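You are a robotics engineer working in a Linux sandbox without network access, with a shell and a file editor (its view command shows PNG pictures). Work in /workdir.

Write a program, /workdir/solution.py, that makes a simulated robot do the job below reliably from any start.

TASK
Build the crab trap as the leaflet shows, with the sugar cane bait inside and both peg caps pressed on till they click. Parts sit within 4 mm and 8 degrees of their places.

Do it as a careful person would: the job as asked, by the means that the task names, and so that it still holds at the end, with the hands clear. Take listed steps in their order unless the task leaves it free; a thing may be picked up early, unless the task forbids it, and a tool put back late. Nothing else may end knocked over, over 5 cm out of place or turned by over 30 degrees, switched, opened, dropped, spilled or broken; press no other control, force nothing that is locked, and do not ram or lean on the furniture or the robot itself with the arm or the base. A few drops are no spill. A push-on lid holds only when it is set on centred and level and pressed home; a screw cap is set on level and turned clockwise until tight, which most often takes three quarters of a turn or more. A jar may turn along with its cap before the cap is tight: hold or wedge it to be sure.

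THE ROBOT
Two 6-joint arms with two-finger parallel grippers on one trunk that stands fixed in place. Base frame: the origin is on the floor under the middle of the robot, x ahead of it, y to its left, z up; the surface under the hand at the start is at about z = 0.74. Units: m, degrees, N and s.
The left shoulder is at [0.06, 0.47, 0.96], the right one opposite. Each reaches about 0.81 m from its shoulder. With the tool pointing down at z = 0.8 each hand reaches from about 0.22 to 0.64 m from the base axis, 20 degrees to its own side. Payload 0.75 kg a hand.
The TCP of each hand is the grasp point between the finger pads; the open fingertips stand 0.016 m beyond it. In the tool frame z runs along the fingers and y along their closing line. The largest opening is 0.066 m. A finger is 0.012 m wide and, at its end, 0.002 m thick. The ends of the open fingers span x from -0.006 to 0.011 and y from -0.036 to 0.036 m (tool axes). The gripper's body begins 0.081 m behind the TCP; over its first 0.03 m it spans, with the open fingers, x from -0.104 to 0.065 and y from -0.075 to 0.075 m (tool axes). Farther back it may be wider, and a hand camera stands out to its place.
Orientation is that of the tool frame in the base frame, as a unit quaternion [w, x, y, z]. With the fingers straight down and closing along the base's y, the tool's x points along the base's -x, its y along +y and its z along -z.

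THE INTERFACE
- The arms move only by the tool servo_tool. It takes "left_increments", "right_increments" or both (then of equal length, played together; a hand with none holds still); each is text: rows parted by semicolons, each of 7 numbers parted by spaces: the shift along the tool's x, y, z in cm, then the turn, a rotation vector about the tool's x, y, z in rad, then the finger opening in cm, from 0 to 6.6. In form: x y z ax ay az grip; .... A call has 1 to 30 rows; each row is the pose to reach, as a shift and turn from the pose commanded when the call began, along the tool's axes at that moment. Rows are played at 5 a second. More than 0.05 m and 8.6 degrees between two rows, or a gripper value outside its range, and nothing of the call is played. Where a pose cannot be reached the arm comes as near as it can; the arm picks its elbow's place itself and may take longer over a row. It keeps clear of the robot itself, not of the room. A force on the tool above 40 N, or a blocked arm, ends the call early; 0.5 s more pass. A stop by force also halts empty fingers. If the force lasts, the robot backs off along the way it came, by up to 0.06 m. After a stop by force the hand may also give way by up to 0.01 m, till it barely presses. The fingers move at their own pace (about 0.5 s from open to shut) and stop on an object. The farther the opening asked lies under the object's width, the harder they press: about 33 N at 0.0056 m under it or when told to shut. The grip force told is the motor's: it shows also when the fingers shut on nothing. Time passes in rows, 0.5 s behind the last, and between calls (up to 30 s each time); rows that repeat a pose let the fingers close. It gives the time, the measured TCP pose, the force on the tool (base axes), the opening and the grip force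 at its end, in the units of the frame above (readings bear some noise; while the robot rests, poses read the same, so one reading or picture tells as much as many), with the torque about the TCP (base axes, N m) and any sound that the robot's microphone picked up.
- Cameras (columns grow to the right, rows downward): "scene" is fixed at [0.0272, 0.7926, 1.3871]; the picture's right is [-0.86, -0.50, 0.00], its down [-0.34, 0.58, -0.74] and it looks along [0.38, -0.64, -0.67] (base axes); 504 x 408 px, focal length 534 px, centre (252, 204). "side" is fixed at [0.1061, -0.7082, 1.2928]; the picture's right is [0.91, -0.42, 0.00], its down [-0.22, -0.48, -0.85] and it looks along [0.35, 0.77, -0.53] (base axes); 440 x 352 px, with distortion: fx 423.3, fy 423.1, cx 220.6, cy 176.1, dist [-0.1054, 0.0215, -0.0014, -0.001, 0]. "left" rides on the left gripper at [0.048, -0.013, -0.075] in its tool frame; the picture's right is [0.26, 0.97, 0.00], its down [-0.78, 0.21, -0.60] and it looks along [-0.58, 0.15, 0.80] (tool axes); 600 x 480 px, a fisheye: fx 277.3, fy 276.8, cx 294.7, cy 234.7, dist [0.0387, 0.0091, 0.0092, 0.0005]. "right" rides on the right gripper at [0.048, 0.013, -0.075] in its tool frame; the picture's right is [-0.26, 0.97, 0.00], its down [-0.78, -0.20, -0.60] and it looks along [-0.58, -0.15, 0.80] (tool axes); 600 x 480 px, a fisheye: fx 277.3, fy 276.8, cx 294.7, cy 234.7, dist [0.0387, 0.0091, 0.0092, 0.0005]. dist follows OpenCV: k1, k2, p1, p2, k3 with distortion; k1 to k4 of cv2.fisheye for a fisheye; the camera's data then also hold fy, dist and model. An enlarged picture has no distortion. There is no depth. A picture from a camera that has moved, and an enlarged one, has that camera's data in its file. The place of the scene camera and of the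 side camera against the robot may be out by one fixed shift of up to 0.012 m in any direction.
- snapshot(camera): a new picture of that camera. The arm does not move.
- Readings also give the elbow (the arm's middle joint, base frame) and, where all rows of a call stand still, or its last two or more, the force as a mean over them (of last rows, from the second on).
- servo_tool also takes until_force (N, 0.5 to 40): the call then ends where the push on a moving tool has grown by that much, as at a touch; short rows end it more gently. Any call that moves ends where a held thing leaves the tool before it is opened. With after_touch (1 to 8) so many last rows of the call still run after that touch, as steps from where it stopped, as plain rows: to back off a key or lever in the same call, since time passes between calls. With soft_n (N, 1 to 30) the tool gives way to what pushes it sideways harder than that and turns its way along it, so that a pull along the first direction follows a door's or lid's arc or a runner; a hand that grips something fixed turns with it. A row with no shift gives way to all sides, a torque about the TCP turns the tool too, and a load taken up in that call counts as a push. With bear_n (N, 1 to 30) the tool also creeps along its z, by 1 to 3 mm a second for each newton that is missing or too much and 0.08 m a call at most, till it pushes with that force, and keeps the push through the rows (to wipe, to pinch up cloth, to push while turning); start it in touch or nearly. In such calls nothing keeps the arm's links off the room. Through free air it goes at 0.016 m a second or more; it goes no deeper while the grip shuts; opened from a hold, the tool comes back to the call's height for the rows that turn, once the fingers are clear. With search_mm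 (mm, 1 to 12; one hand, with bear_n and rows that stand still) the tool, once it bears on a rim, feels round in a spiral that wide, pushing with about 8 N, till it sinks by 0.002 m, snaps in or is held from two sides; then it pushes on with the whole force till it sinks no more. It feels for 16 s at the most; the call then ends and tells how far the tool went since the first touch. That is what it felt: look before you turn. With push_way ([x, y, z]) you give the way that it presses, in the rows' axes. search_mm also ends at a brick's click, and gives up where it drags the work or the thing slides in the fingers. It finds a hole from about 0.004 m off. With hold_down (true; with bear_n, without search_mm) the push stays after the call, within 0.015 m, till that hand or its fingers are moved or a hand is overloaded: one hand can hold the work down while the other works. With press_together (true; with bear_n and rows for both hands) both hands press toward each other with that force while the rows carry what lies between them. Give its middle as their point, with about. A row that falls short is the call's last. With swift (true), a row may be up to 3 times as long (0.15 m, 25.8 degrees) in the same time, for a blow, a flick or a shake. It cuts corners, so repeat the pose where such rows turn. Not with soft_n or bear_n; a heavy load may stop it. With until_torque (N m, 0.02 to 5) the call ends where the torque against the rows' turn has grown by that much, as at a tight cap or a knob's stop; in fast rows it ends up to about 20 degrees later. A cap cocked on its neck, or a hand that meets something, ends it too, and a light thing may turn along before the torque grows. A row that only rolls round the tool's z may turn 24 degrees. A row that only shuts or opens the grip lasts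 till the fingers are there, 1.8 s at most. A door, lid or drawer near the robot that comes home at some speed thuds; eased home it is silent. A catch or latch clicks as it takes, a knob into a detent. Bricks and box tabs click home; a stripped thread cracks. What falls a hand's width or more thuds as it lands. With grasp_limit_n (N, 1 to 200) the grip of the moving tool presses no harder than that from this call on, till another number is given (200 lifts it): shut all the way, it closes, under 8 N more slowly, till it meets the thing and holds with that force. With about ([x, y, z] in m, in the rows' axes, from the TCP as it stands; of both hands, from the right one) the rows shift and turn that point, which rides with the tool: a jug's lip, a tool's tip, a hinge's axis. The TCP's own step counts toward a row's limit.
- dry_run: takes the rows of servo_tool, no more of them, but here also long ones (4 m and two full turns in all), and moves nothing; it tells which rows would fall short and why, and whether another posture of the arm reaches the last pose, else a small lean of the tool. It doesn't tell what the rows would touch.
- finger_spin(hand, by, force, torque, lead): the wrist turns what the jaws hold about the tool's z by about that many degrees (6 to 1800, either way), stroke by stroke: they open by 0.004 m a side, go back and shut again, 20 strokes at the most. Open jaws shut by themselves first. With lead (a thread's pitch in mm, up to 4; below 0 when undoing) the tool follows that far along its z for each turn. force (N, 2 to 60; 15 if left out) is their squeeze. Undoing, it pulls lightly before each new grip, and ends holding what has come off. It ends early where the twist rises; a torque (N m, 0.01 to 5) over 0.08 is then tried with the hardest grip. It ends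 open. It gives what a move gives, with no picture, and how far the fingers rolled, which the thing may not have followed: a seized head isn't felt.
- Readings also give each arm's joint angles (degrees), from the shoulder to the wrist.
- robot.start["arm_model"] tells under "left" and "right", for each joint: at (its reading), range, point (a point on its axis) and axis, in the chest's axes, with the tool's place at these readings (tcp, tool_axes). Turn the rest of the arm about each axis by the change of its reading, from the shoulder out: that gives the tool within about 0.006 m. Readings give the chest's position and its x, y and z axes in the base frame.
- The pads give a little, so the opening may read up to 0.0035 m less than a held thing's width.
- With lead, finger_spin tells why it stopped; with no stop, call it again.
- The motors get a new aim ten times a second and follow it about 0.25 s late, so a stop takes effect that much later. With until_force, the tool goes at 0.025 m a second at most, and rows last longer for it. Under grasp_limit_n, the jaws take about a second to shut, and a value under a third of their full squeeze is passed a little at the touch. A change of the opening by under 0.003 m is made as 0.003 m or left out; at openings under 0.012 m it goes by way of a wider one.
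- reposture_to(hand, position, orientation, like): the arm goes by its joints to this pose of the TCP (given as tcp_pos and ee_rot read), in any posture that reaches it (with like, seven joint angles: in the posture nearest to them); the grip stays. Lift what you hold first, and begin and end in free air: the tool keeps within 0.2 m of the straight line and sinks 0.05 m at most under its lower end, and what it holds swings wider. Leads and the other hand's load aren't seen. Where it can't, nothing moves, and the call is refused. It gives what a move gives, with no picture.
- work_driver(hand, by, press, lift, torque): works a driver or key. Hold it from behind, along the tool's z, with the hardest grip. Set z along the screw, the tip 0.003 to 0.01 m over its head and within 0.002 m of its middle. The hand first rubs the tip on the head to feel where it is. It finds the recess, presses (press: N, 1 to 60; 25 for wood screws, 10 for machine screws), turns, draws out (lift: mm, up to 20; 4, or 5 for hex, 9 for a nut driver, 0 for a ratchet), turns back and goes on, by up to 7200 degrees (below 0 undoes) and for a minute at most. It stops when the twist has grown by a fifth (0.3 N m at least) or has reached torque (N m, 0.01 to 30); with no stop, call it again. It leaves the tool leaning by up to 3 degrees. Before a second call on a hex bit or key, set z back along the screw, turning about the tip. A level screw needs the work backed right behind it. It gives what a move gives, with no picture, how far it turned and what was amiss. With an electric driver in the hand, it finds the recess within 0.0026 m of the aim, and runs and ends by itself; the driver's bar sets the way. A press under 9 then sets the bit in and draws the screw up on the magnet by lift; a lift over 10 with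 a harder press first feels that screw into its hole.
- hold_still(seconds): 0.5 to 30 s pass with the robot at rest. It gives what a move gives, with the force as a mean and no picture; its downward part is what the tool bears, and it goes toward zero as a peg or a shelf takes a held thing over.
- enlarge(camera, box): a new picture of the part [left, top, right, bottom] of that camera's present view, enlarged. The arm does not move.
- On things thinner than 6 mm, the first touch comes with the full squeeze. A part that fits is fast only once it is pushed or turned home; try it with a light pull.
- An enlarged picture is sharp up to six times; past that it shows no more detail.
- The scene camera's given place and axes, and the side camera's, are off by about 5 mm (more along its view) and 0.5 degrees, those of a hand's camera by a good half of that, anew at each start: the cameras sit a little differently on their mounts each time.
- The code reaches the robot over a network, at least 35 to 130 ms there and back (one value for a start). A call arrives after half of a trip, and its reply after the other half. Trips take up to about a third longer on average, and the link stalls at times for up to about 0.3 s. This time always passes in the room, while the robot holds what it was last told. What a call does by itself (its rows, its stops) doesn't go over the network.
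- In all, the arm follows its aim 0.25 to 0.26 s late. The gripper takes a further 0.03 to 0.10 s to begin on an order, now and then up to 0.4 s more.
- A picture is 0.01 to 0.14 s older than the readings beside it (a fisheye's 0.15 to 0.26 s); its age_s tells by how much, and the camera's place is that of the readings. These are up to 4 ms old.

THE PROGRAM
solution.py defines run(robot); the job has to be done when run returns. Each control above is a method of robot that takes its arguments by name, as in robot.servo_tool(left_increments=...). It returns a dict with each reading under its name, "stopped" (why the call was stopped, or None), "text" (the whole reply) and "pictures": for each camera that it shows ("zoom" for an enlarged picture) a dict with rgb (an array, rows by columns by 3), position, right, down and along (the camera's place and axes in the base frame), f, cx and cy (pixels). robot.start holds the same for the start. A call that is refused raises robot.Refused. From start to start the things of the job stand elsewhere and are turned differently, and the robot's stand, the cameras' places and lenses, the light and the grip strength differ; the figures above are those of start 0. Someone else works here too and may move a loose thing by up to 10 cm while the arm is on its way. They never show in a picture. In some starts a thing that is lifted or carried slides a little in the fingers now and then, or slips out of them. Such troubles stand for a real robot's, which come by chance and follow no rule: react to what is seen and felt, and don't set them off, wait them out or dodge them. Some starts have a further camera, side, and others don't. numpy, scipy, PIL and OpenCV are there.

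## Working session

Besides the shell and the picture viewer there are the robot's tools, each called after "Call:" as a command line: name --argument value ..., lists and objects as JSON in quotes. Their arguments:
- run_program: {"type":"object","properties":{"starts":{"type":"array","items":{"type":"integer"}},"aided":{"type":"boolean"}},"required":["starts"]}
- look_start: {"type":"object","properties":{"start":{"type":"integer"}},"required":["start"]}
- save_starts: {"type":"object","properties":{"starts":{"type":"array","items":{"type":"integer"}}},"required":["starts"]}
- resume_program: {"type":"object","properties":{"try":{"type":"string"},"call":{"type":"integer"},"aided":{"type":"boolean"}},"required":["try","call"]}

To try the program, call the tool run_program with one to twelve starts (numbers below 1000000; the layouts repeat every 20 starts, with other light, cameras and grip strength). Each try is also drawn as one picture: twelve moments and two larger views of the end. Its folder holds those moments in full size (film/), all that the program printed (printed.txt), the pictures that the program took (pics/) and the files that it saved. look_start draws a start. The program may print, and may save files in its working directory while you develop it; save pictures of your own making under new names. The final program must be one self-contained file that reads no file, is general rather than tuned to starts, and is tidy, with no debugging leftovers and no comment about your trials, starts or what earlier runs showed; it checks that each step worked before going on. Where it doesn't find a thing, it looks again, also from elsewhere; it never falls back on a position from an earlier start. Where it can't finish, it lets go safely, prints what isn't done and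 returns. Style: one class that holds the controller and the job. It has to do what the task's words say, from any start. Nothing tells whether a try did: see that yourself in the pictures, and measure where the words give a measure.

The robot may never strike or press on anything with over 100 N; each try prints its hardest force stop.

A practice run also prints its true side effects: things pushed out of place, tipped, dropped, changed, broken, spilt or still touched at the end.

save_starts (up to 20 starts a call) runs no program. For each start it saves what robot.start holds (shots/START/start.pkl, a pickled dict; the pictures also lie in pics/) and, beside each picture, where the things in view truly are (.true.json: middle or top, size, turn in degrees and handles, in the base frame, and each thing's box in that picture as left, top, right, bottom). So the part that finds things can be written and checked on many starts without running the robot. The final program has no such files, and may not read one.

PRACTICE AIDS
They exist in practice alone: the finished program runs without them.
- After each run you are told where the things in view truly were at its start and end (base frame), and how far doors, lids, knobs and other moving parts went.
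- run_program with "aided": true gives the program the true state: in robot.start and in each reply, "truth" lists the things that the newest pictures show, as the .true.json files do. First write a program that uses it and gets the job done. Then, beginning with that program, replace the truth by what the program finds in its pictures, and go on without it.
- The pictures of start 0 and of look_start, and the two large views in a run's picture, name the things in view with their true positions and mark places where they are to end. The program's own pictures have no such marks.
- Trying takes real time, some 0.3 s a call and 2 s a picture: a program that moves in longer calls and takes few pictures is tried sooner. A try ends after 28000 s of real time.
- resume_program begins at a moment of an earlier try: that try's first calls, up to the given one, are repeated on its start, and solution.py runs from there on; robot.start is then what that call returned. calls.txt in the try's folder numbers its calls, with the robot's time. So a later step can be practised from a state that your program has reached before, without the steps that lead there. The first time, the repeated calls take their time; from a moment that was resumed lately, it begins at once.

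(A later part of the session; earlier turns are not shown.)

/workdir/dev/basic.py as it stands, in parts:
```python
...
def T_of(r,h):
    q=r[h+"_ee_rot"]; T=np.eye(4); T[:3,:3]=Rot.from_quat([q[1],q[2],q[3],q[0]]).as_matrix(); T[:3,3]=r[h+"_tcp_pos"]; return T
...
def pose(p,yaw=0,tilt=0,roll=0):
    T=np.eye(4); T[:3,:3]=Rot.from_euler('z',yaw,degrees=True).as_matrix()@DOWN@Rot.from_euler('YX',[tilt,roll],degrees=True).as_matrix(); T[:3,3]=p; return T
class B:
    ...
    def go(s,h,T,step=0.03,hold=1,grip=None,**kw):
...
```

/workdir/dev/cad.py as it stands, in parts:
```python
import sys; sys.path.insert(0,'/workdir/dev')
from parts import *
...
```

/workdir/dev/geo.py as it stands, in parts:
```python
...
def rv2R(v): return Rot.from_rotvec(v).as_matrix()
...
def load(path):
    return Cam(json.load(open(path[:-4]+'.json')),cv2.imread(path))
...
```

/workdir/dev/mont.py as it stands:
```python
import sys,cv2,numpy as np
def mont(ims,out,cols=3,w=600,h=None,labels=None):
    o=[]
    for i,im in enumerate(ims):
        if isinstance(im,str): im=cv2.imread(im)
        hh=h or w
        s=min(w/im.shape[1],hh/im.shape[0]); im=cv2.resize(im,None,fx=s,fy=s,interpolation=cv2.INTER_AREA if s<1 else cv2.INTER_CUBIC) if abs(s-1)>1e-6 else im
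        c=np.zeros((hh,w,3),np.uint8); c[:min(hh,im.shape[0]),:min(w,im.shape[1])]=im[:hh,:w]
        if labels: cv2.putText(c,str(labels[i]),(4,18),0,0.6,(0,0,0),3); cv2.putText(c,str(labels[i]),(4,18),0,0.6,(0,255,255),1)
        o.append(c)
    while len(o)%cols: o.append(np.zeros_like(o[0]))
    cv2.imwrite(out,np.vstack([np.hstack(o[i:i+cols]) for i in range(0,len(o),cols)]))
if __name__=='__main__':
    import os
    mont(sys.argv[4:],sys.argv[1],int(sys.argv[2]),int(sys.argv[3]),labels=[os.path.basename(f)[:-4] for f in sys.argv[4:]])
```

View /workdir/pics/m.png

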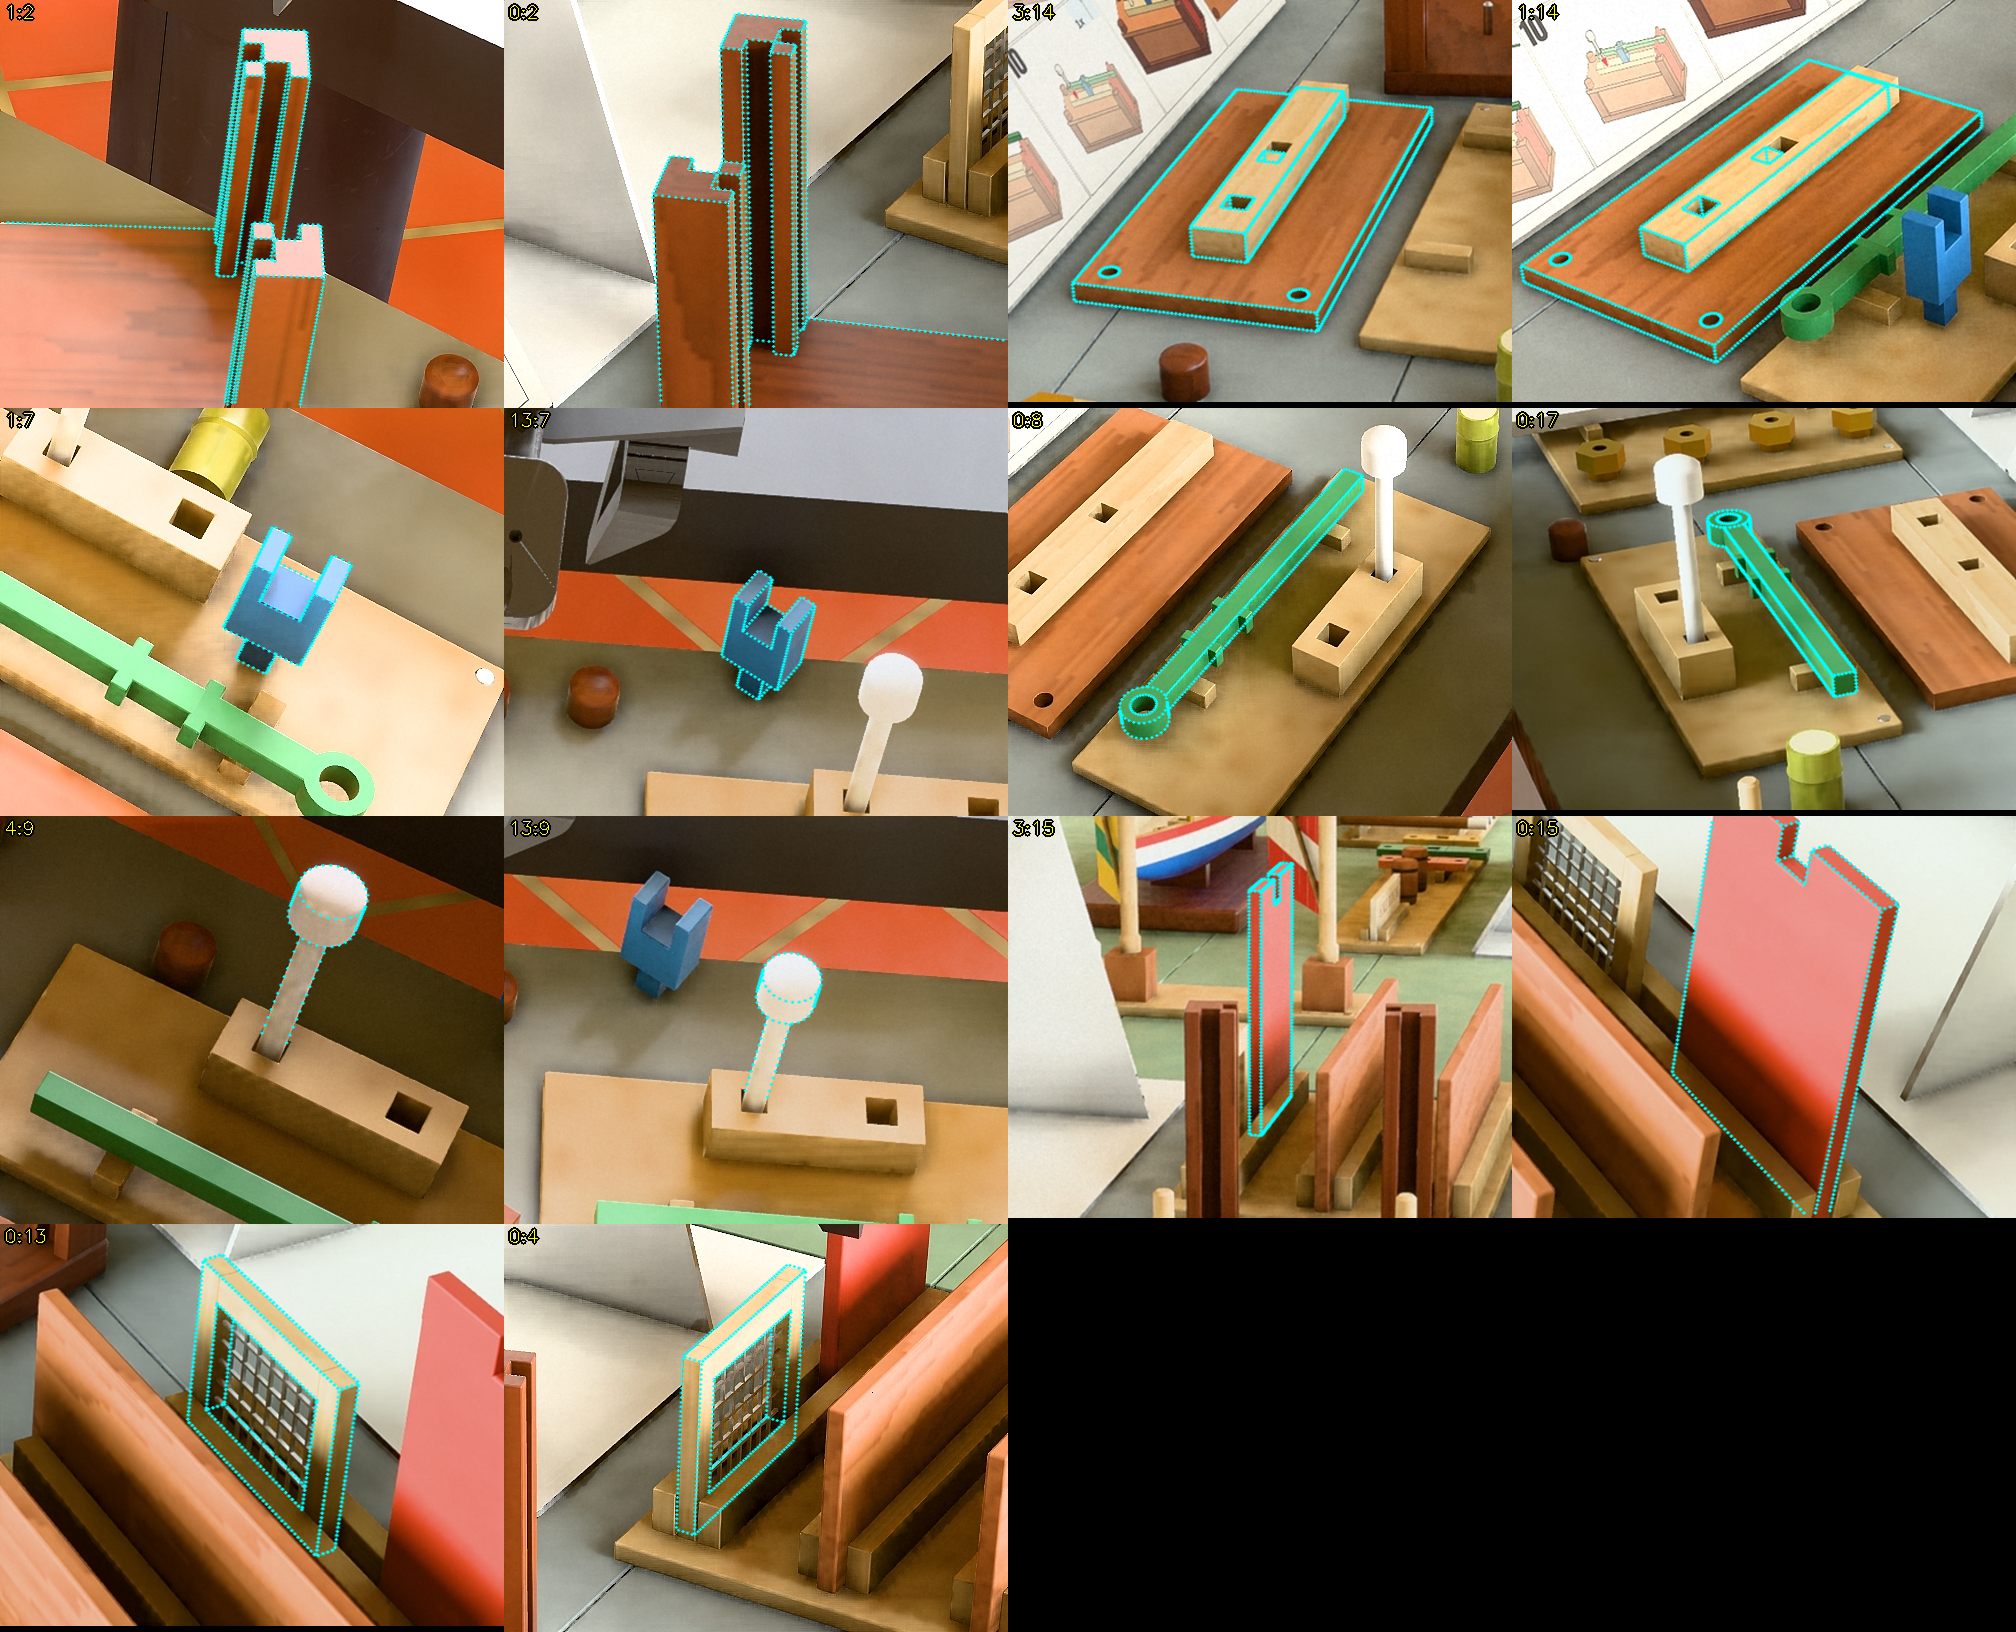

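```bash
cd /workdir; cat dev/basic.py > solution.py; cat >> solution.py <<'E'
import json
def run(robot):
    b=B(robot); th={t['name']:t for t in robot.start['truth']}
    rng=np.random.default_rng(1); out=[]
    off=np.array(th['trigger stick']['centre'])-[0.33,0.277,0]; off[2]=0
    def rec(h,kind,n):
        r=b.last; out.append(dict(h=h,kind=kind,n=n,q=r[h+'_joint angles'],p=r[h+'_tcp_pos'],rot=r[h+'_ee_rot'],F=r[h+'_force'],Tq=r[h+'_ft_torque'],cmd=b.cmd[h].tolist(),w=r[h+'_width']))
    calls=0
    for h,s in(('left',1),('right',-1)):
        o='right' if s==1 else 'left'
        b.go(o,pose([0.3,-s*0.45,1.08],0),step=0.045); calls+=1
        sh=np.array([0.06,s*0.47])
        for k in range(26):
            while True:
                p=np.array([rng.uniform(0.27,0.5),rng.uniform(-0.1,0.4) if s==1 else rng.uniform(-0.3,0.1),rng.uniform(0.95,1.02)])
                if k>0 and np.linalg.norm(p-b.cmd[h][:3,3])>0.15: continue
                d=p[:2]-sh; az=np.degrees(np.arctan2(d[1],d[0]))
                T=pose(p,az+rng.uniform(-100,100),rng.uniform(-20,20),rng.uniform(-15,15))
                w=T[:3,3]-0.2*T[:3,2]
                if 0.3<np.linalg.norm(w-[0.06,s*0.47,0.96])<0.59 and p[0]<0.48+off[0]: break
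            b.go(h,T,step=0.045,hold=2); calls+=1
            robot.snapshot(camera=h); calls+=1; rec(h,'fish',calls)
            if k%4==0:
                robot.enlarge(camera=h,box=[180,30,420,270]); calls+=1; rec(h,'zoom',calls)
            if k%5==1:
                for dd in (0.012,-0.012):
                    T2=T.copy(); T2[:3,:3]=T[:3,:3]@Rot.from_rotvec([dd*5]*3).as_matrix(); T2[:3,3]+=dd
                    b.go(h,T2); b.go(h,T,hold=2); robot.snapshot(camera=h); calls+=3; rec(h,'rep',calls)
        b.go(h,pose([0.3,s*0.3,1.08],0),step=0.045); calls+=1
        for g in(6.6,4,2,0.8,0):
            b.go(h,b.cmd[h],grip=g,hold=3); robot.snapshot(camera=h); calls+=2; rec(h,'finger',calls)
        b.go(h,b.cmd[h],grip=6.6); calls+=1
    json.dump(dict(v=out,truth=robot.start['truth']),open('index.json','w'))
    print('\n'*3000)
E
```

```text
(no output)
```

Call:
run_program --starts '[0,4,13]' --aided true

```text
start 0: the program ran to its end; ended at 232 s after 204 calls; force stops 0; side effects: none; picture: runs/006_start0/film.png
truly, at the start (base frame, m): trap frame middle [0.402, -0.008, 0.806], turned 19.0 degrees; sugar cane bait middle [0.347, 0.141, 0.76], turned -105.0 degrees; side board middle [0.388, -0.235, 0.785], turned -90.0 degrees; side board middle [0.45, -0.235, 0.785], turned -90.0 degrees; wire grille middle [0.512, -0.177, 0.785], turned 0.0 degrees; trap roof middle [0.49, 0.323, 0.753], turned -90.0 degrees; drop door middle [0.512, -0.293, 0.818], turned 0.0 degrees; lever rest middle [0.258, 0.49, 0.771], turned 63.0 degrees; trap lever middle [0.386, 0.319, 0.764], turned -90.0 degrees; trigger stick middle [0.33, 0.277, 0.807], turned -90.0 degrees; peg cap middle [0.489, 0.124, 0.75], turned 21.0 degrees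; peg cap middle [0.307, 0.467, 0.75], turned -88.0 degrees; crab trap leaflet middle [0.669, 0.257, 0.873], turned -90.0 degrees
truly, at the end (base frame, m): trap frame middle [0.402, -0.008, 0.806], turned 19.0 degrees; sugar cane bait middle [0.347, 0.141, 0.76], turned -105.0 degrees; side board middle [0.388, -0.235, 0.785], turned -90.0 degrees; side board middle [0.45, -0.235, 0.785], turned -90.0 degrees; wire grille middle [0.512, -0.177, 0.785], turned 0.0 degrees; trap roof middle [0.49, 0.323, 0.753], turned -90.0 degrees; drop door middle [0.512, -0.293, 0.818], turned 0.0 degrees; lever rest middle [0.258, 0.49, 0.771], turned 63.0 degrees; trap lever middle [0.386, 0.319, 0.764], turned -90.0 degrees; trigger stick middle [0.33, 0.277, 0.807], turned -90.0 degrees; peg cap middle [0.489, 0.124, 0.75], turned 21.0 degrees; peg cap middle [0.307, 0.467, 0.75], turned -88.0 degrees; brass thumb nut middle [0.347, 0.55, 0.757], turned -90.0 degrees; brass thumb nut middle [0.4, 0.55, 0.757], turned -90.0 degrees; hummingbird feeder leaflet middle [0.671, -0.167, 0.873], turned 90.0 degrees; brass thumb nut middle [0.453, 0.55, 0.757], turned -90.0 degrees

start 4: the program ran to its end; ended at 227 s after 204 calls; force stops 0; side effects: none; picture: runs/006_start4/film.png
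truly, at the start (base frame, m): trap frame middle [0.432, 0.103, 0.806], turned -83.0 degrees; sugar cane bait middle [0.318, 0.135, 0.76], turned 58.0 degrees; side board middle [0.338, -0.185, 0.785], turned -90.0 degrees; side board middle [0.4, -0.185, 0.785], turned -90.0 degrees; wire grille middle [0.462, -0.127, 0.785], turned 0.0 degrees; trap roof middle [0.44, 0.373, 0.753], turned -90.0 degrees; drop door middle [0.462, -0.243, 0.818], turned 0.0 degrees; lever rest middle [0.211, 0.404, 0.771], turned -47.0 degrees; trap lever middle [0.336, 0.369, 0.764], turned -90.0 degrees; trigger stick middle [0.28, 0.327, 0.807], turned -90.0 degrees; peg cap middle [0.243, 0.282, 0.75], turned 7.0 degrees; peg cap middle [0.228, 0.188, 0.75], turned 57.0 degrees; hummingbird feeder leaflet middle [0.621, -0.117, 0.873], turned 90.0 degrees; crab trap leaflet middle [0.619, 0.307, 0.873], turned -90.0 degrees
truly, at the end (base frame, m): trap frame middle [0.432, 0.103, 0.806], turned -83.0 degrees; sugar cane bait middle [0.318, 0.135, 0.76], turned 58.0 degrees; side board middle [0.338, -0.185, 0.785], turned -90.0 degrees; side board middle [0.4, -0.185, 0.785], turned -90.0 degrees; wire grille middle [0.462, -0.127, 0.785], turned 0.0 degrees; trap roof middle [0.44, 0.373, 0.753], turned -90.0 degrees; drop door middle [0.462, -0.243, 0.818], turned 0.0 degrees; lever rest middle [0.211, 0.404, 0.771], turned -47.0 degrees; trap lever middle [0.336, 0.369, 0.764], turned -90.0 degrees; trigger stick middle [0.28, 0.327, 0.807], turned -90.0 degrees; peg cap middle [0.243, 0.282, 0.75], turned 7.0 degrees; peg cap middle [0.228, 0.188, 0.75], turned 57.0 degrees; hummingbird feeder leaflet middle [0.614, -0.121, 0.873], turned 89.0 degrees; brass thumb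 nut middle [0.297, 0.6, 0.757], turned -90.0 degrees; brass thumb nut middle [0.35, 0.6, 0.757], turned -90.0 degrees; brass thumb nut middle [0.403, 0.6, 0.757], turned -90.0 degrees

start 13: the program ran to its end; ended at 230 s after 204 calls; force stops 0; side effects: none; picture: runs/006_start13/film.png
truly, at the start (base frame, m): trap frame middle [0.382, 0.04, 0.806], turned 58.0 degrees; sugar cane bait middle [0.214, 0.408, 0.76], turned 57.0 degrees; side board middle [0.338, -0.235, 0.785], turned -90.0 degrees; side board middle [0.4, -0.235, 0.785], turned -90.0 degrees; wire grille middle [0.462, -0.177, 0.785], turned 0.0 degrees; trap roof middle [0.44, 0.323, 0.753], turned -90.0 degrees; drop door middle [0.462, -0.293, 0.818], turned 0.0 degrees; lever rest middle [0.207, 0.24, 0.771], turned 146.0 degrees; trap lever middle [0.336, 0.319, 0.764], turned -90.0 degrees; trigger stick middle [0.28, 0.277, 0.807], turned -90.0 degrees; peg cap middle [0.229, 0.126, 0.75], turned 161.0 degrees; peg cap middle [0.224, 0.172, 0.75], turned 98.0 degrees; hummingbird feeder leaflet middle [0.621, -0.167, 0.873], turned 90.0 degrees; crab trap leaflet middle [0.619, 0.257, 0.873], turned -90.0 degrees
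truly, at the end (base frame, m): trap frame middle [0.382, 0.04, 0.806], turned 58.0 degrees; sugar cane bait middle [0.214, 0.408, 0.76], turned 57.0 degrees; side board middle [0.338, -0.235, 0.785], turned -90.0 degrees; side board middle [0.4, -0.235, 0.785], turned -90.0 degrees; wire grille middle [0.462, -0.177, 0.785], turned 0.0 degrees; trap roof middle [0.44, 0.323, 0.753], turned -90.0 degrees; drop door middle [0.462, -0.293, 0.818], turned 0.0 degrees; lever rest middle [0.207, 0.24, 0.771], turned 146.0 degrees; trap lever middle [0.336, 0.319, 0.764], turned -90.0 degrees; trigger stick middle [0.28, 0.277, 0.807], turned -90.0 degrees; peg cap middle [0.229, 0.126, 0.75], turned 161.0 degrees; peg cap middle [0.224, 0.172, 0.75], turned 98.0 degrees; hummingbird feeder leaflet middle [0.62, -0.167, 0.873], turned 90.0 degrees; brass thumb nut middle [0.297, 0.55, 0.757], turned -90.0 degrees; brass thumb nut middle [0.35, 0.55, 0.757], turned -90.0 degrees; brass thumb nut middle [0.403, 0.55, 0.757], turned -90.0 degrees
```

```bash
cd /workdir; ls runs; head -30 runs/006_start0/printed.txt; ls runs/006_start0/pics/*zoom.png
```

```text
002_start0
003_start0
004_start0
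005_start0
005_start1
005_start13
005_start3
005_start4
006_start0
006_start13
006_start4
right n 7 t 2.2 real 1.0 err [ 2.1  0.  -3.3] [-0.57  0.34  0.23] [5.5, 1.8, 3.7] None []
left n 10 t 5.2 real 1.3 err [ 1.9 -1.1 -1.8] [-0.06  0.98  0.89] [7.4, -3.3, 1.2] None []
left n 15 t 9.4 real 2.1 err [ 1.6  1.7 -0.7] [ 0.42 -0.28 -0.71] [5.3, -2.7, -0.3] None []
left n 1 t 10.5 real 0.5 err [-3.5  2.  -2.5] [ 0.45 -0.14 -0.33] [-7.2, 1.8, -2.5] None []
left n 1 t 11.7 real 0.9 err [ 1.   1.7 -0.2] [ 0.78 -0.15 -0.28] [7.3, -2.9, 1.7] None []
left n 1 t 12.8 real 0.5 err [-0.5  0.7  0.1] [ 0.51 -0.23 -0.04] [6.3, -3.0, 1.6] None []
left n 1 t 14.0 real 0.9 err [-6.   0.8 -1.5] [ 0.53 -0.19 -0.21] [-5.6, 2.3, -3.1] None []
left n 11 t 17.3 real 2.4 err [-1.1  3.6  1.3] [ 0.25 -0.48 -0.65] [-10.1, 6.8, -3.5] None []
left n 3 t 19.0 real 1.0 err [1.  2.8 3.1] [ 0.1  -0.26  0.19] [-8.9, 9.8, -4.1] None []
left n 21 t 24.3 real 2.6 err [ 2.7 -1.1 -1.2] [-0.1   0.33 -0.05] [5.7, -6.6, 0.8] None []
left n 6 t 26.7 real 1.6 err [-0.4 -1.9  1.8] [ 0.39 -0.17 -0.23] [5.7, -5.0, 1.6] None []
left n 5 t 28.9 real 1.1 err [0.3 0.5 3.9] [ 0.22  0.24 -0.43] [4.9, -3.5, 0.4] None []
left n 1 t 29.9 real 0.7 err [-4.1 -0.7 -1.9] [-0.25  0.36 -0.26] [1.2, -1.8, -1.2] None []
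left n 1 t 31.1 real 0.9 err [ 0.8 -0.1  5.6] [ 1.08  0.09 -0.58] [1.7, 0.2, 3.0] None []
left n 1 t 32.2 real 0.6 err [-0.8 -0.3  3.5] [ 0.66  0.46 -0.33] [0.4, 1.7, 1.0] None []
left n 1 t 33.4 real 0.5 err [-1.8 -2.5  1.3] [ 0.41  0.05 -0.33] [4.2, -5.4, 0.5] None []
left n 6 t 35.7 real 1.1 err [-1.3  5.8  0.1] [ 0.37 -0.26 -0.67] [-6.3, 5.9, -2.8] None []
left n 8 t 38.4 real 1.2 err [0.9 3.7 1.3] [0.05 0.34 0.01] [-5.0, 7.3, -2.4] None []
left n 10 t 41.6 real 1.6 err [-4.1  0.   1.1] [ 0.38 -0.03 -0.18] [-7.6, 3.5, -2.2] None []
left n 14 t 45.5 real 1.8 err [1.7 1.5 3.7] [-0.32  0.03 -0.73] [1.1, -0.6, 0.6] None []
left n 21 t 50.9 real 2.6 err [0.5 3.5 0.8] [-0.11 -0.06 -0.19] [-4.6, 7.5, -2.7] None []
left n 1 t 52.0 real 0.5 err [ 2.5 -0.6 -6.2] [-0.35  0.07 -0.55] [7.7, -8.5, 1.4] None []
left n 1 t 53.2 real 0.5 err [-0.3  3.  -0.7] [0.05 0.15 0.03] [-6.9, 8.9, -3.8] None []
left n 1 t 54.3 real 0.5 err [0.8 2.6 0.3] [0.12 0.31 0.22] [-6.3, 9.0, -2.0] None []
left n 1 t 55.5 real 0.6 err [ 1.5 -0.2 -5.6] [-0.42 -0.19 -0.32] [7.1, -10.8, 1.9] None []
left n 11 t 58.8 real 1.4 err [-2.  -4.  -3.2] [ 0.36  0.58 -0.02] [7.2, -8.5, 0.8] None []
left n 9 t 61.8 real 1.2 err [ 0.5 -2.  -2. ] [0.17 0.47 0.81] [8.2, -5.1, 0.9] None []
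left n 13 t 65.5 real 1.8 err [-3.1 -0.6 -0.4] [ 0.53 -0.1  -0.23] [-8.3, 3.8, -3.2] None []
left n 4 t 67.4 real 1.0 err [-0.2  0.4 -1.6] [ 0.41 -0.14 -0.  ] [6.8, -5.3, 0.8] None []
left n 13 t 71.1 real 2.1 err [-2.6 -0.5  0.3] [0.14 0.28 0.58] [-9.4, 10.5, -2.3] None []
runs/006_start0/pics/005_zoom.png
runs/006_start0/pics/023_zoom.png
runs/006_start0/pics/040_zoom.png
runs/006_start0/pics/058_zoom.png
runs/006_start0/pics/069_zoom.png
runs/006_start0/pics/086_zoom.png
runs/006_start0/pics/103_zoom.png
runs/006_start0/pics/124_zoom.png
runs/006_start0/pics/141_zoom.png
runs/006_start0/pics/158_zoom.png
runs/006_start0/pics/175_zoom.png
runs/006_start0/pics/185_zoom.png
runs/006_start0/pics/201_zoom.png
runs/006_start0/pics/217_zoom.png
```

```bash
cd /workdir; head -8 runs/006_start0/calls.txt; ls runs/006_start0/pics/*.png | head -12; grep -v '^$' runs/006_start4/printed.txt | grep -v None; d=runs/006_start0/pics; python3 dev/mont.py pics/m.png 4 480 $d/*zoom.png $(ls $d/*_left.png | tail -1) $(ls $d/*_right.png | tail -5 | head -1)
```

```text
1 2.2 s servo_tool
2 5.2 s servo_tool
3 5.3 s snapshot
4 5.4 s enlarge
5 9.4 s servo_tool
6 9.5 s snapshot
7 10.5 s servo_tool
8 11.7 s servo_tool
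runs/006_start0/pics/000_left.png
runs/006_start0/pics/000_right.png
runs/006_start0/pics/000_scene.png
runs/006_start0/pics/000_side.png
runs/006_start0/pics/004_left.png
runs/006_start0/pics/005_zoom.png
runs/006_start0/pics/007_left.png
runs/006_start0/pics/011_left.png
runs/006_start0/pics/014_left.png
runs/006_start0/pics/017_left.png
runs/006_start0/pics/019_left.png
runs/006_start0/pics/022_left.png
```

View /workdir/pics/m.png

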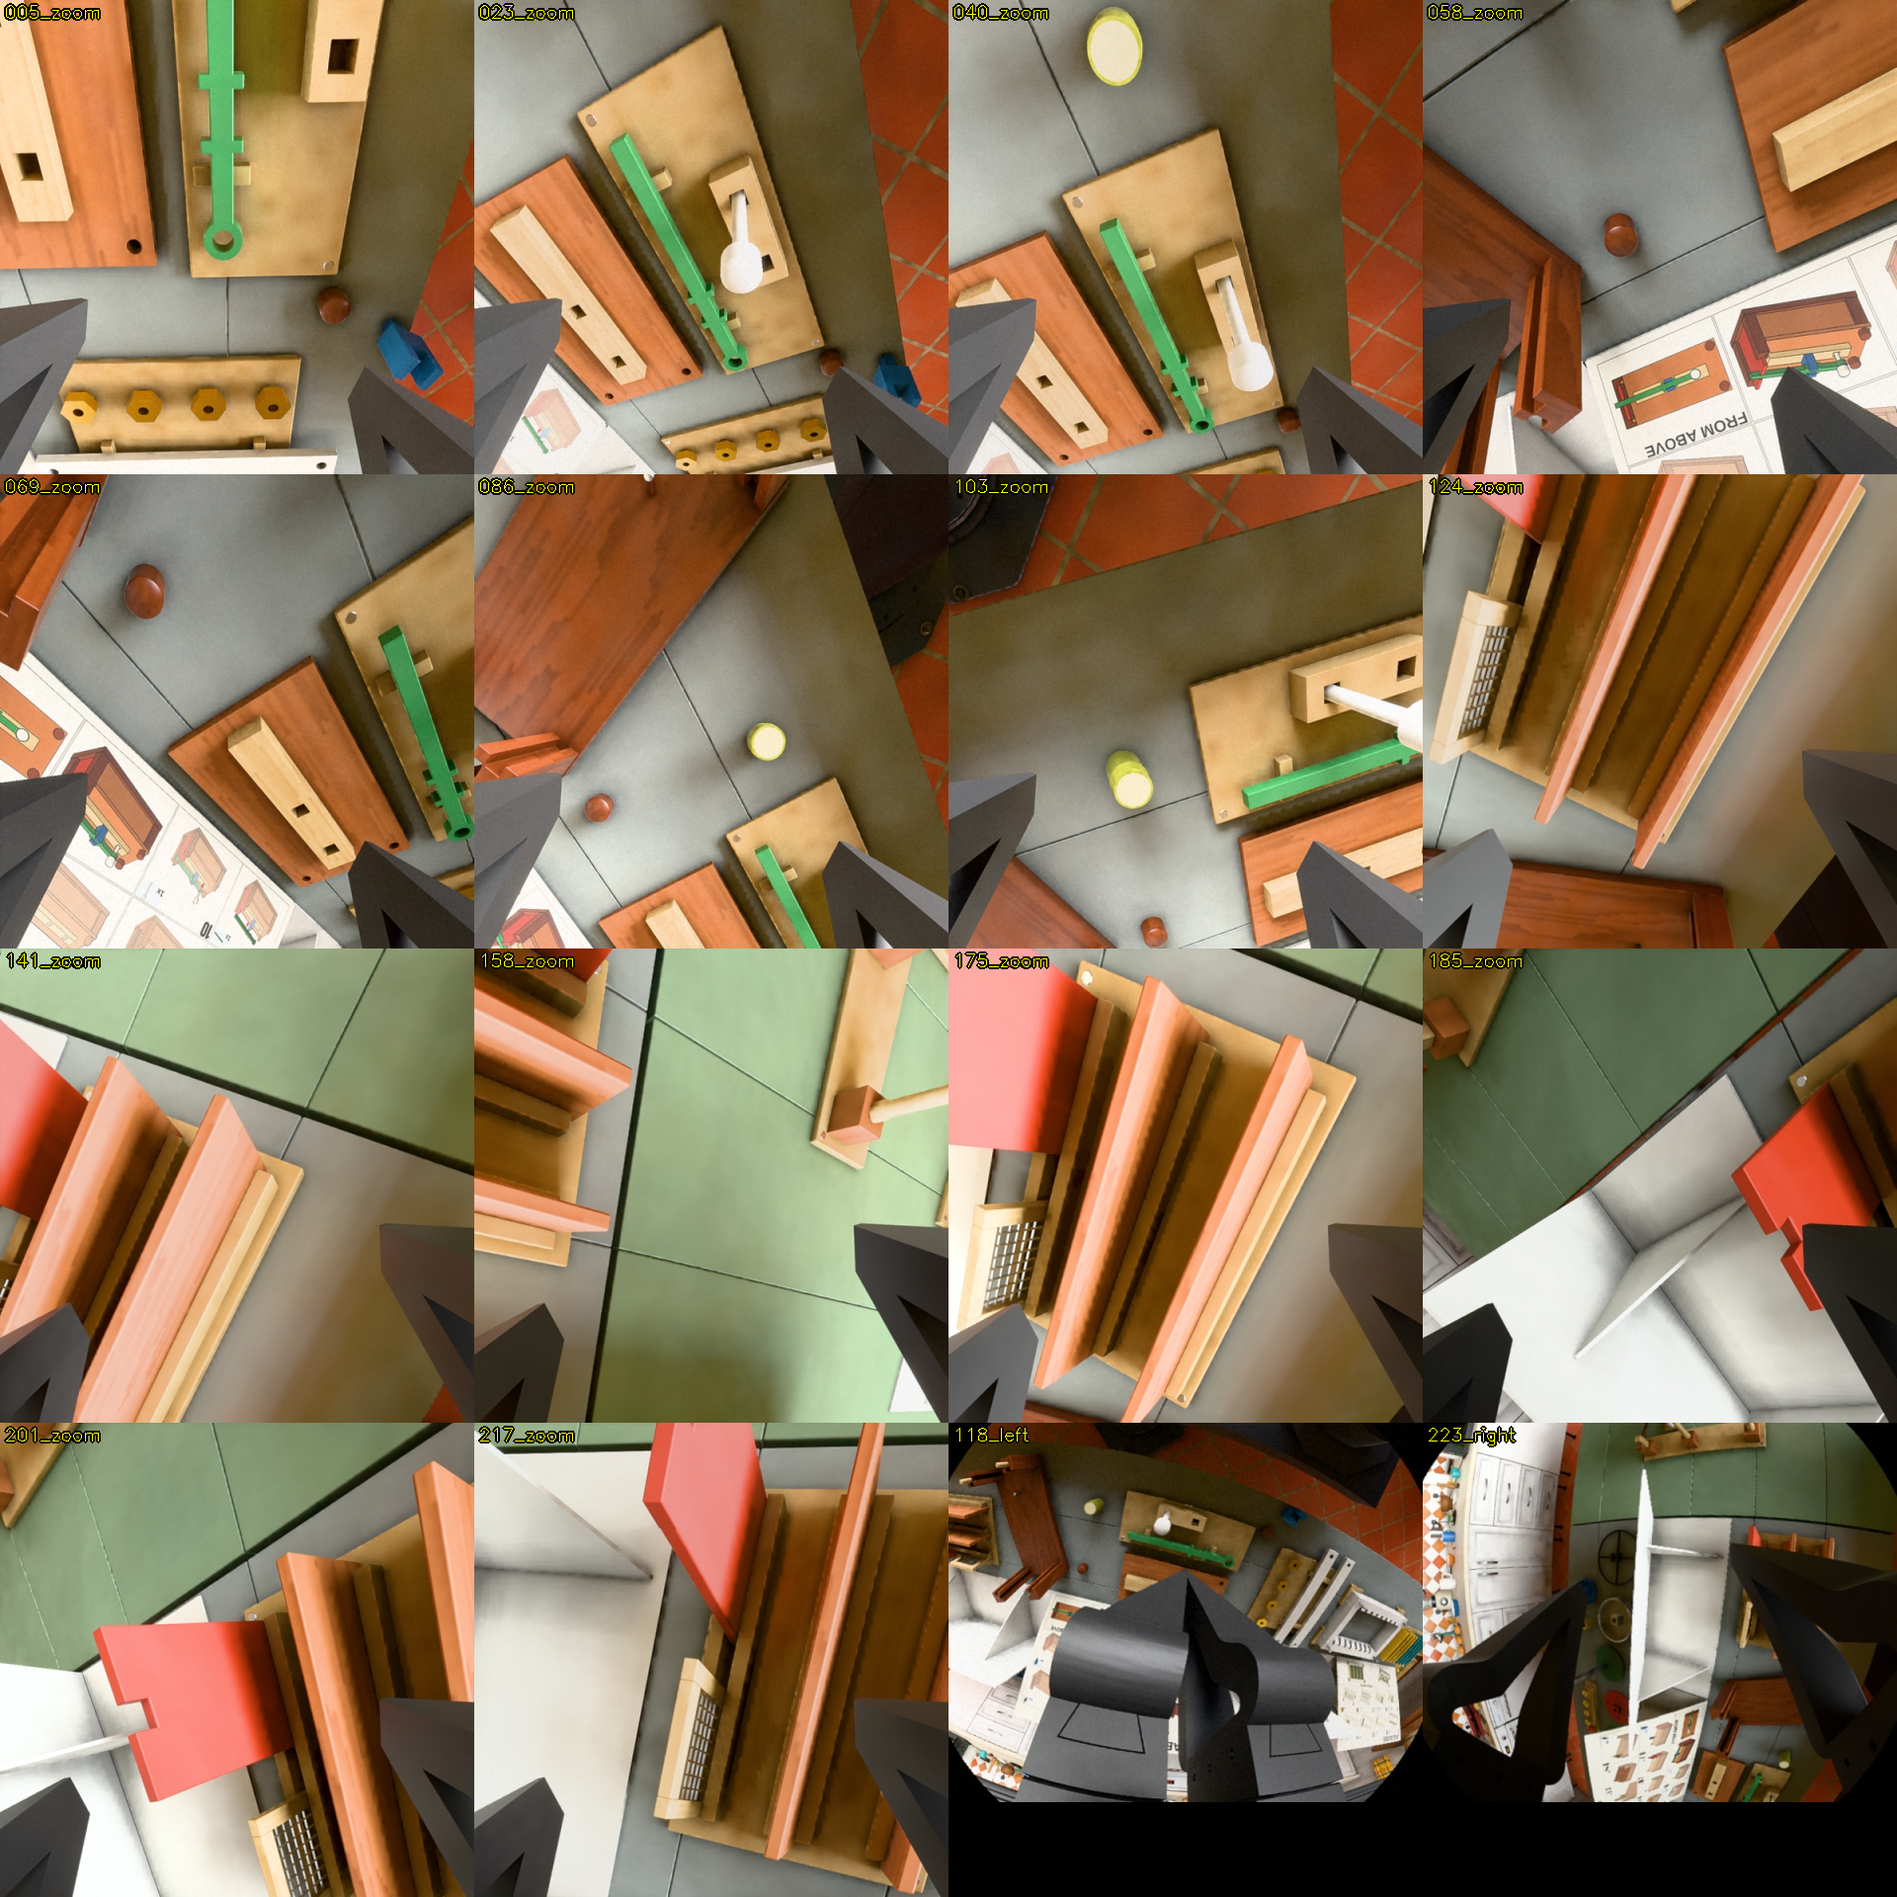

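```bash
cd /workdir; cat > dev/data6.py <<'E'
import sys; sys.path.insert(0,'/workdir/dev')
from geo import *
import glob
def data(s):
    d=json.load(open(f'/workdir/runs/006_start{s}/index.json')); fs=sorted(glob.glob(f'/workdir/runs/006_start{s}/pics/*.png'))[4:]
    assert len(fs)==len(d['v']),(len(fs),len(d['v']))
    for v,f in zip(d['v'],fs): v['file']=f
    return d
E
python3 - <<'E'
import sys; sys.path.insert(0,'/workdir/dev')
from data6 import *
d=data(13); F=[v for v in d['v'] if v['kind']=='finger']
print([(v['h'],v['w']) for v in F])
o=[]
for v in (F[0],F[2]):
    im=cv2.imread(v['file']); im=(255*(im/255.)**0.55).astype(np.uint8)[140:]; im=cv2.resize(im,None,fx=2.5,fy=2.5,interpolation=cv2.INTER_CUBIC)
    for x in range(0,600,20):
        for y in range(140,480,20):
            cv2.circle(im,(int(x*2.5),int((y-140)*2.5)),2 if x%100 or y%100 else 5,(0,255,255),-1)
    for x in range(0,600,100): cv2.putText(im,str(x),(int(x*2.5),20),0,.6,(255,255,0),2)
    for y in range(200,480,100): cv2.putText(im,str(y),(0,int((y-140)*2.5)),0,.6,(255,255,0),2)
    o.append(im)
cv2.imwrite('pics/m.png',np.vstack(o))
E
```

```text
[('left', 0.066), ('left', 0.0399), ('left', 0.0201), ('left', 0.0079), ('left', 0.0), ('right', 0.066), ('right', 0.0399), ('right', 0.0201), ('right', 0.0079), ('right', 0.0)]
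```

View /workdir/pics/m.png

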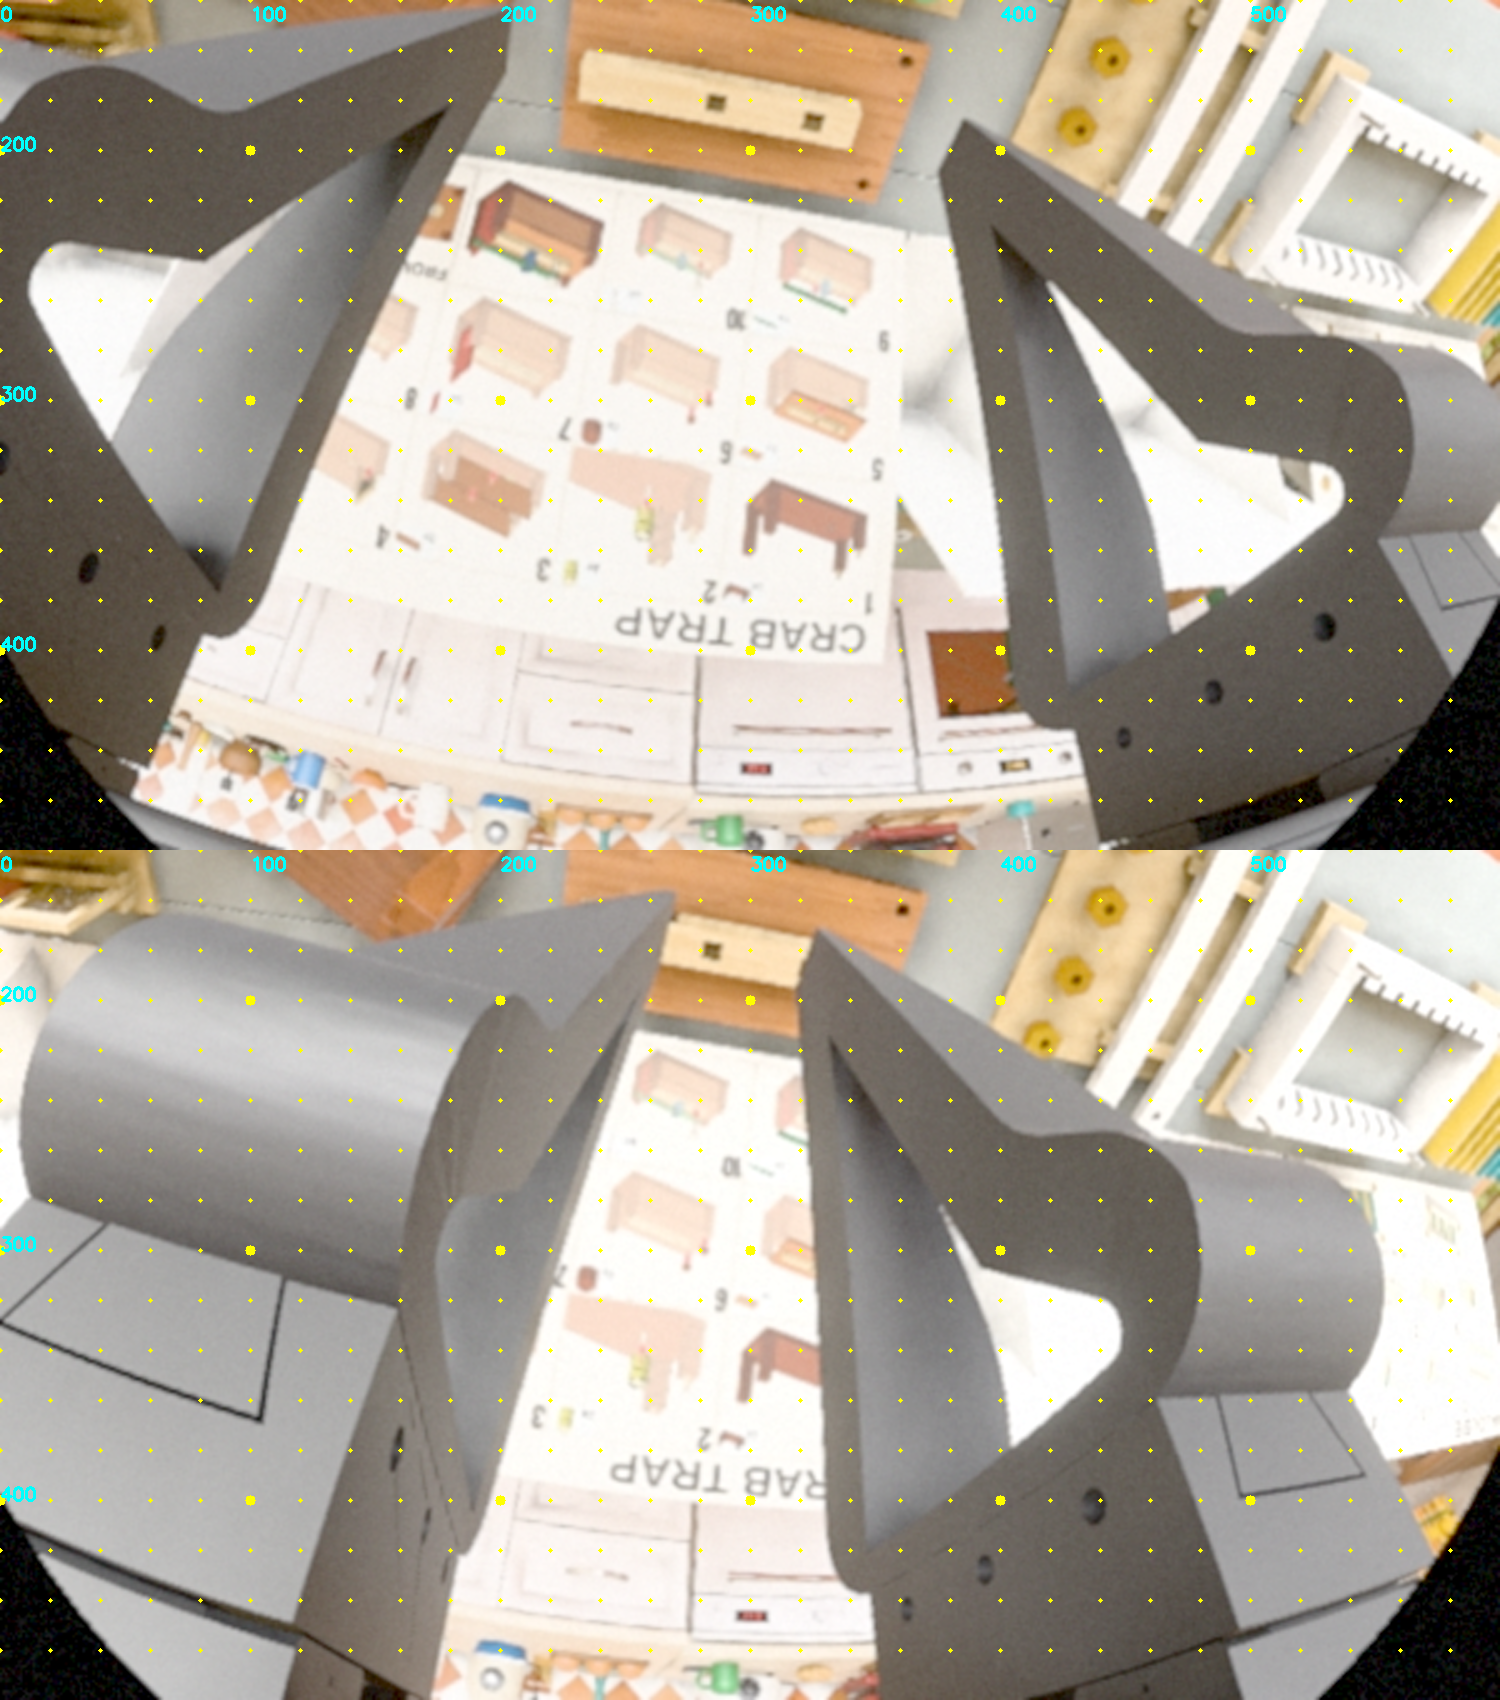

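```bash
cd /workdir; cat > dev/finger0.py <<'E'
import sys; sys.path.insert(0,'/workdir/dev')
from data6 import *
from scipy.optimize import least_squares
from basic import T_of
d=data(13); F=[v for v in d['v'] if v['kind']=='finger']
cam=load(F[0]['file'])
for v in (F[0],F[5]):
    c=load(v['file']); T=T_of({'a_ee_rot':v['rot'],'a_tcp_pos':v['p']},'a'); M=inv(T)@c.T; print(np.round(M,4), Rot.from_matrix(M[:3,:3]).as_euler('zyx',degrees=True), Rot.from_matrix(M[:3,:3]).as_euler('ZYZ',degrees=True))
T=T_of({'a_ee_rot':F[0]['rot'],'a_tcp_pos':F[0]['p']},'a'); M=inv(T)@cam.T; M[:3,3]*=1000
obs={'tip+':[(-33,510,3),(-10,675,893),(33,965,120),(10,818,928)],'tip-':[(-33,507,72),(-10,667,945),(33,939,175),(10,797,985)],
'apex':[(-33,447,108),(33,993,226),(10,831,1037)],'h-':[(-33,219,592),(-10,474,1510),(33,1069,688),(10,866,1550)],'h+':[(-33,207,260),(-10,520,1190),(33,1200,440),(10,983,1265)],
'conc':[(-33,222,111),(-10,553,1028),(33,1240,333),(10,1030,1135)],'b-':[(-33,203,633),(33,1075,728),(10,872,1592)],'b+':[(-10,398,1305),(33,1378,542),(10,1158,1398)],
'ob+':[(-10,33,1198),(33,1482,528),(10,1350,1390)],'oconc':[(-10,378,942),(10,1143,1140)]}
K=list(obs)
def uv(X,Y): return np.array([X/2.5-.3,(Y%850)/2.5+140-.3])
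def res(x):
    Mm=mkT(rv2R(x[3:6])@M[:3,:3],M[:3,3]+x[:3]); r=[x[:3]/3,x[3:6]/.005]
    for i,k in enumerate(K):
        p=x[6+3*i:9+3*i]
        for y,X,Y in obs[k]:
            r.append(cam.px(app(inv(Mm),np.array([p[0],y+np.sign(y)*p[1],p[2]])))-uv(X,Y))
    r.append([(x[8]-16)*5,(x[6]+x[9])*5]); return np.concatenate(r)
s=least_squares(res,np.r_[np.zeros(6),np.tile([0,0,-20.],len(K))]); x=s.x
print(np.round(x[:6],3),np.abs(s.fun).max())
for i,k in enumerate(K): print(k,np.round(x[6+3*i:9+3*i],1))
Mm=mkT(rv2R(x[3:6])@M[:3,:3],M[:3,3]+x[:3])
for X,Y in [(1090,1132),(1145,1148),(1180,1185),(1200,1260),(1188,1340),(825,1540),(840,1582),(885,1700),(1225,1632),(1120,1330),(1098,1298),(1100,1370)]:
    r=Mm[:3,:3]@cam.ray(uv(X,Y)); p=Mm[:3,3]+r*(10-Mm[1,3])/r[1]; print((X,Y),np.round(p,1))
E
python3 dev/finger0.py
```

```text
[[ 0.2558 -0.7746 -0.5785  0.0477]
 [ 0.9667  0.2056  0.1521 -0.0128]
 [ 0.0011 -0.5981  0.8014 -0.0733]
 [ 0.      0.      0.      1.    ]] [ 71.72747419 -35.34360065 -10.74897215] [165.26554807  36.73741844 -90.10441587]
[[-2.565e-01 -7.760e-01 -5.763e-01  4.800e-02]
 [ 9.665e-01 -2.056e-01 -1.534e-01  1.290e-02]
 [ 6.000e-04 -5.963e-01  8.027e-01 -7.450e-02]
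 [ 0.000e+00  0.000e+00  0.000e+00  1.000e+00]] [108.28999633 -35.18726854  10.8176804 ] [-165.09434159   36.60652995  -90.05510275]
[-8.384e+00  1.526e+00 -4.200e-02 -2.000e-03 -2.000e-03 -5.000e-03] 4.727022789043616
tip+ [ 4.5  0.4 16. ]
tip- [-4.4 -0.3 14.9]
apex [-2.2  2.3 -2.1]
h- [-20.9   7.2 -55.7]
h+ [  6.4   6.4 -43.3]
conc [ 15.7   6.2 -39. ]
b- [-21.6   7.4 -59.5]
b+ [ 15.1   8.4 -59. ]
ob+ [ 15.9  26.1 -59.6]
oconc [ 16.3  19.2 -35.4]
(1090, 1132) [ 24.6  10.  -50.6]
(1145, 1148) [ 26.7  10.  -54. ]
(1180, 1185) [ 27.2  10.  -56.8]
(1200, 1260) [ 26.3  10.  -59.8]
(1188, 1340) [ 24.2  10.  -62. ]
(825, 1540) [-13.   10.  -57.2]
(840, 1582) [-10.7  10.  -61.2]
(885, 1700) [22.1 10.  -1.5]
(1225, 1632) [ 21.1  10.  -71.8]
(1120, 1330) [ 21.3  10.  -59.5]
(1098, 1298) [ 20.8  10.  -57.4]
(1100, 1370) [ 19.4  10.  -60.3]
```

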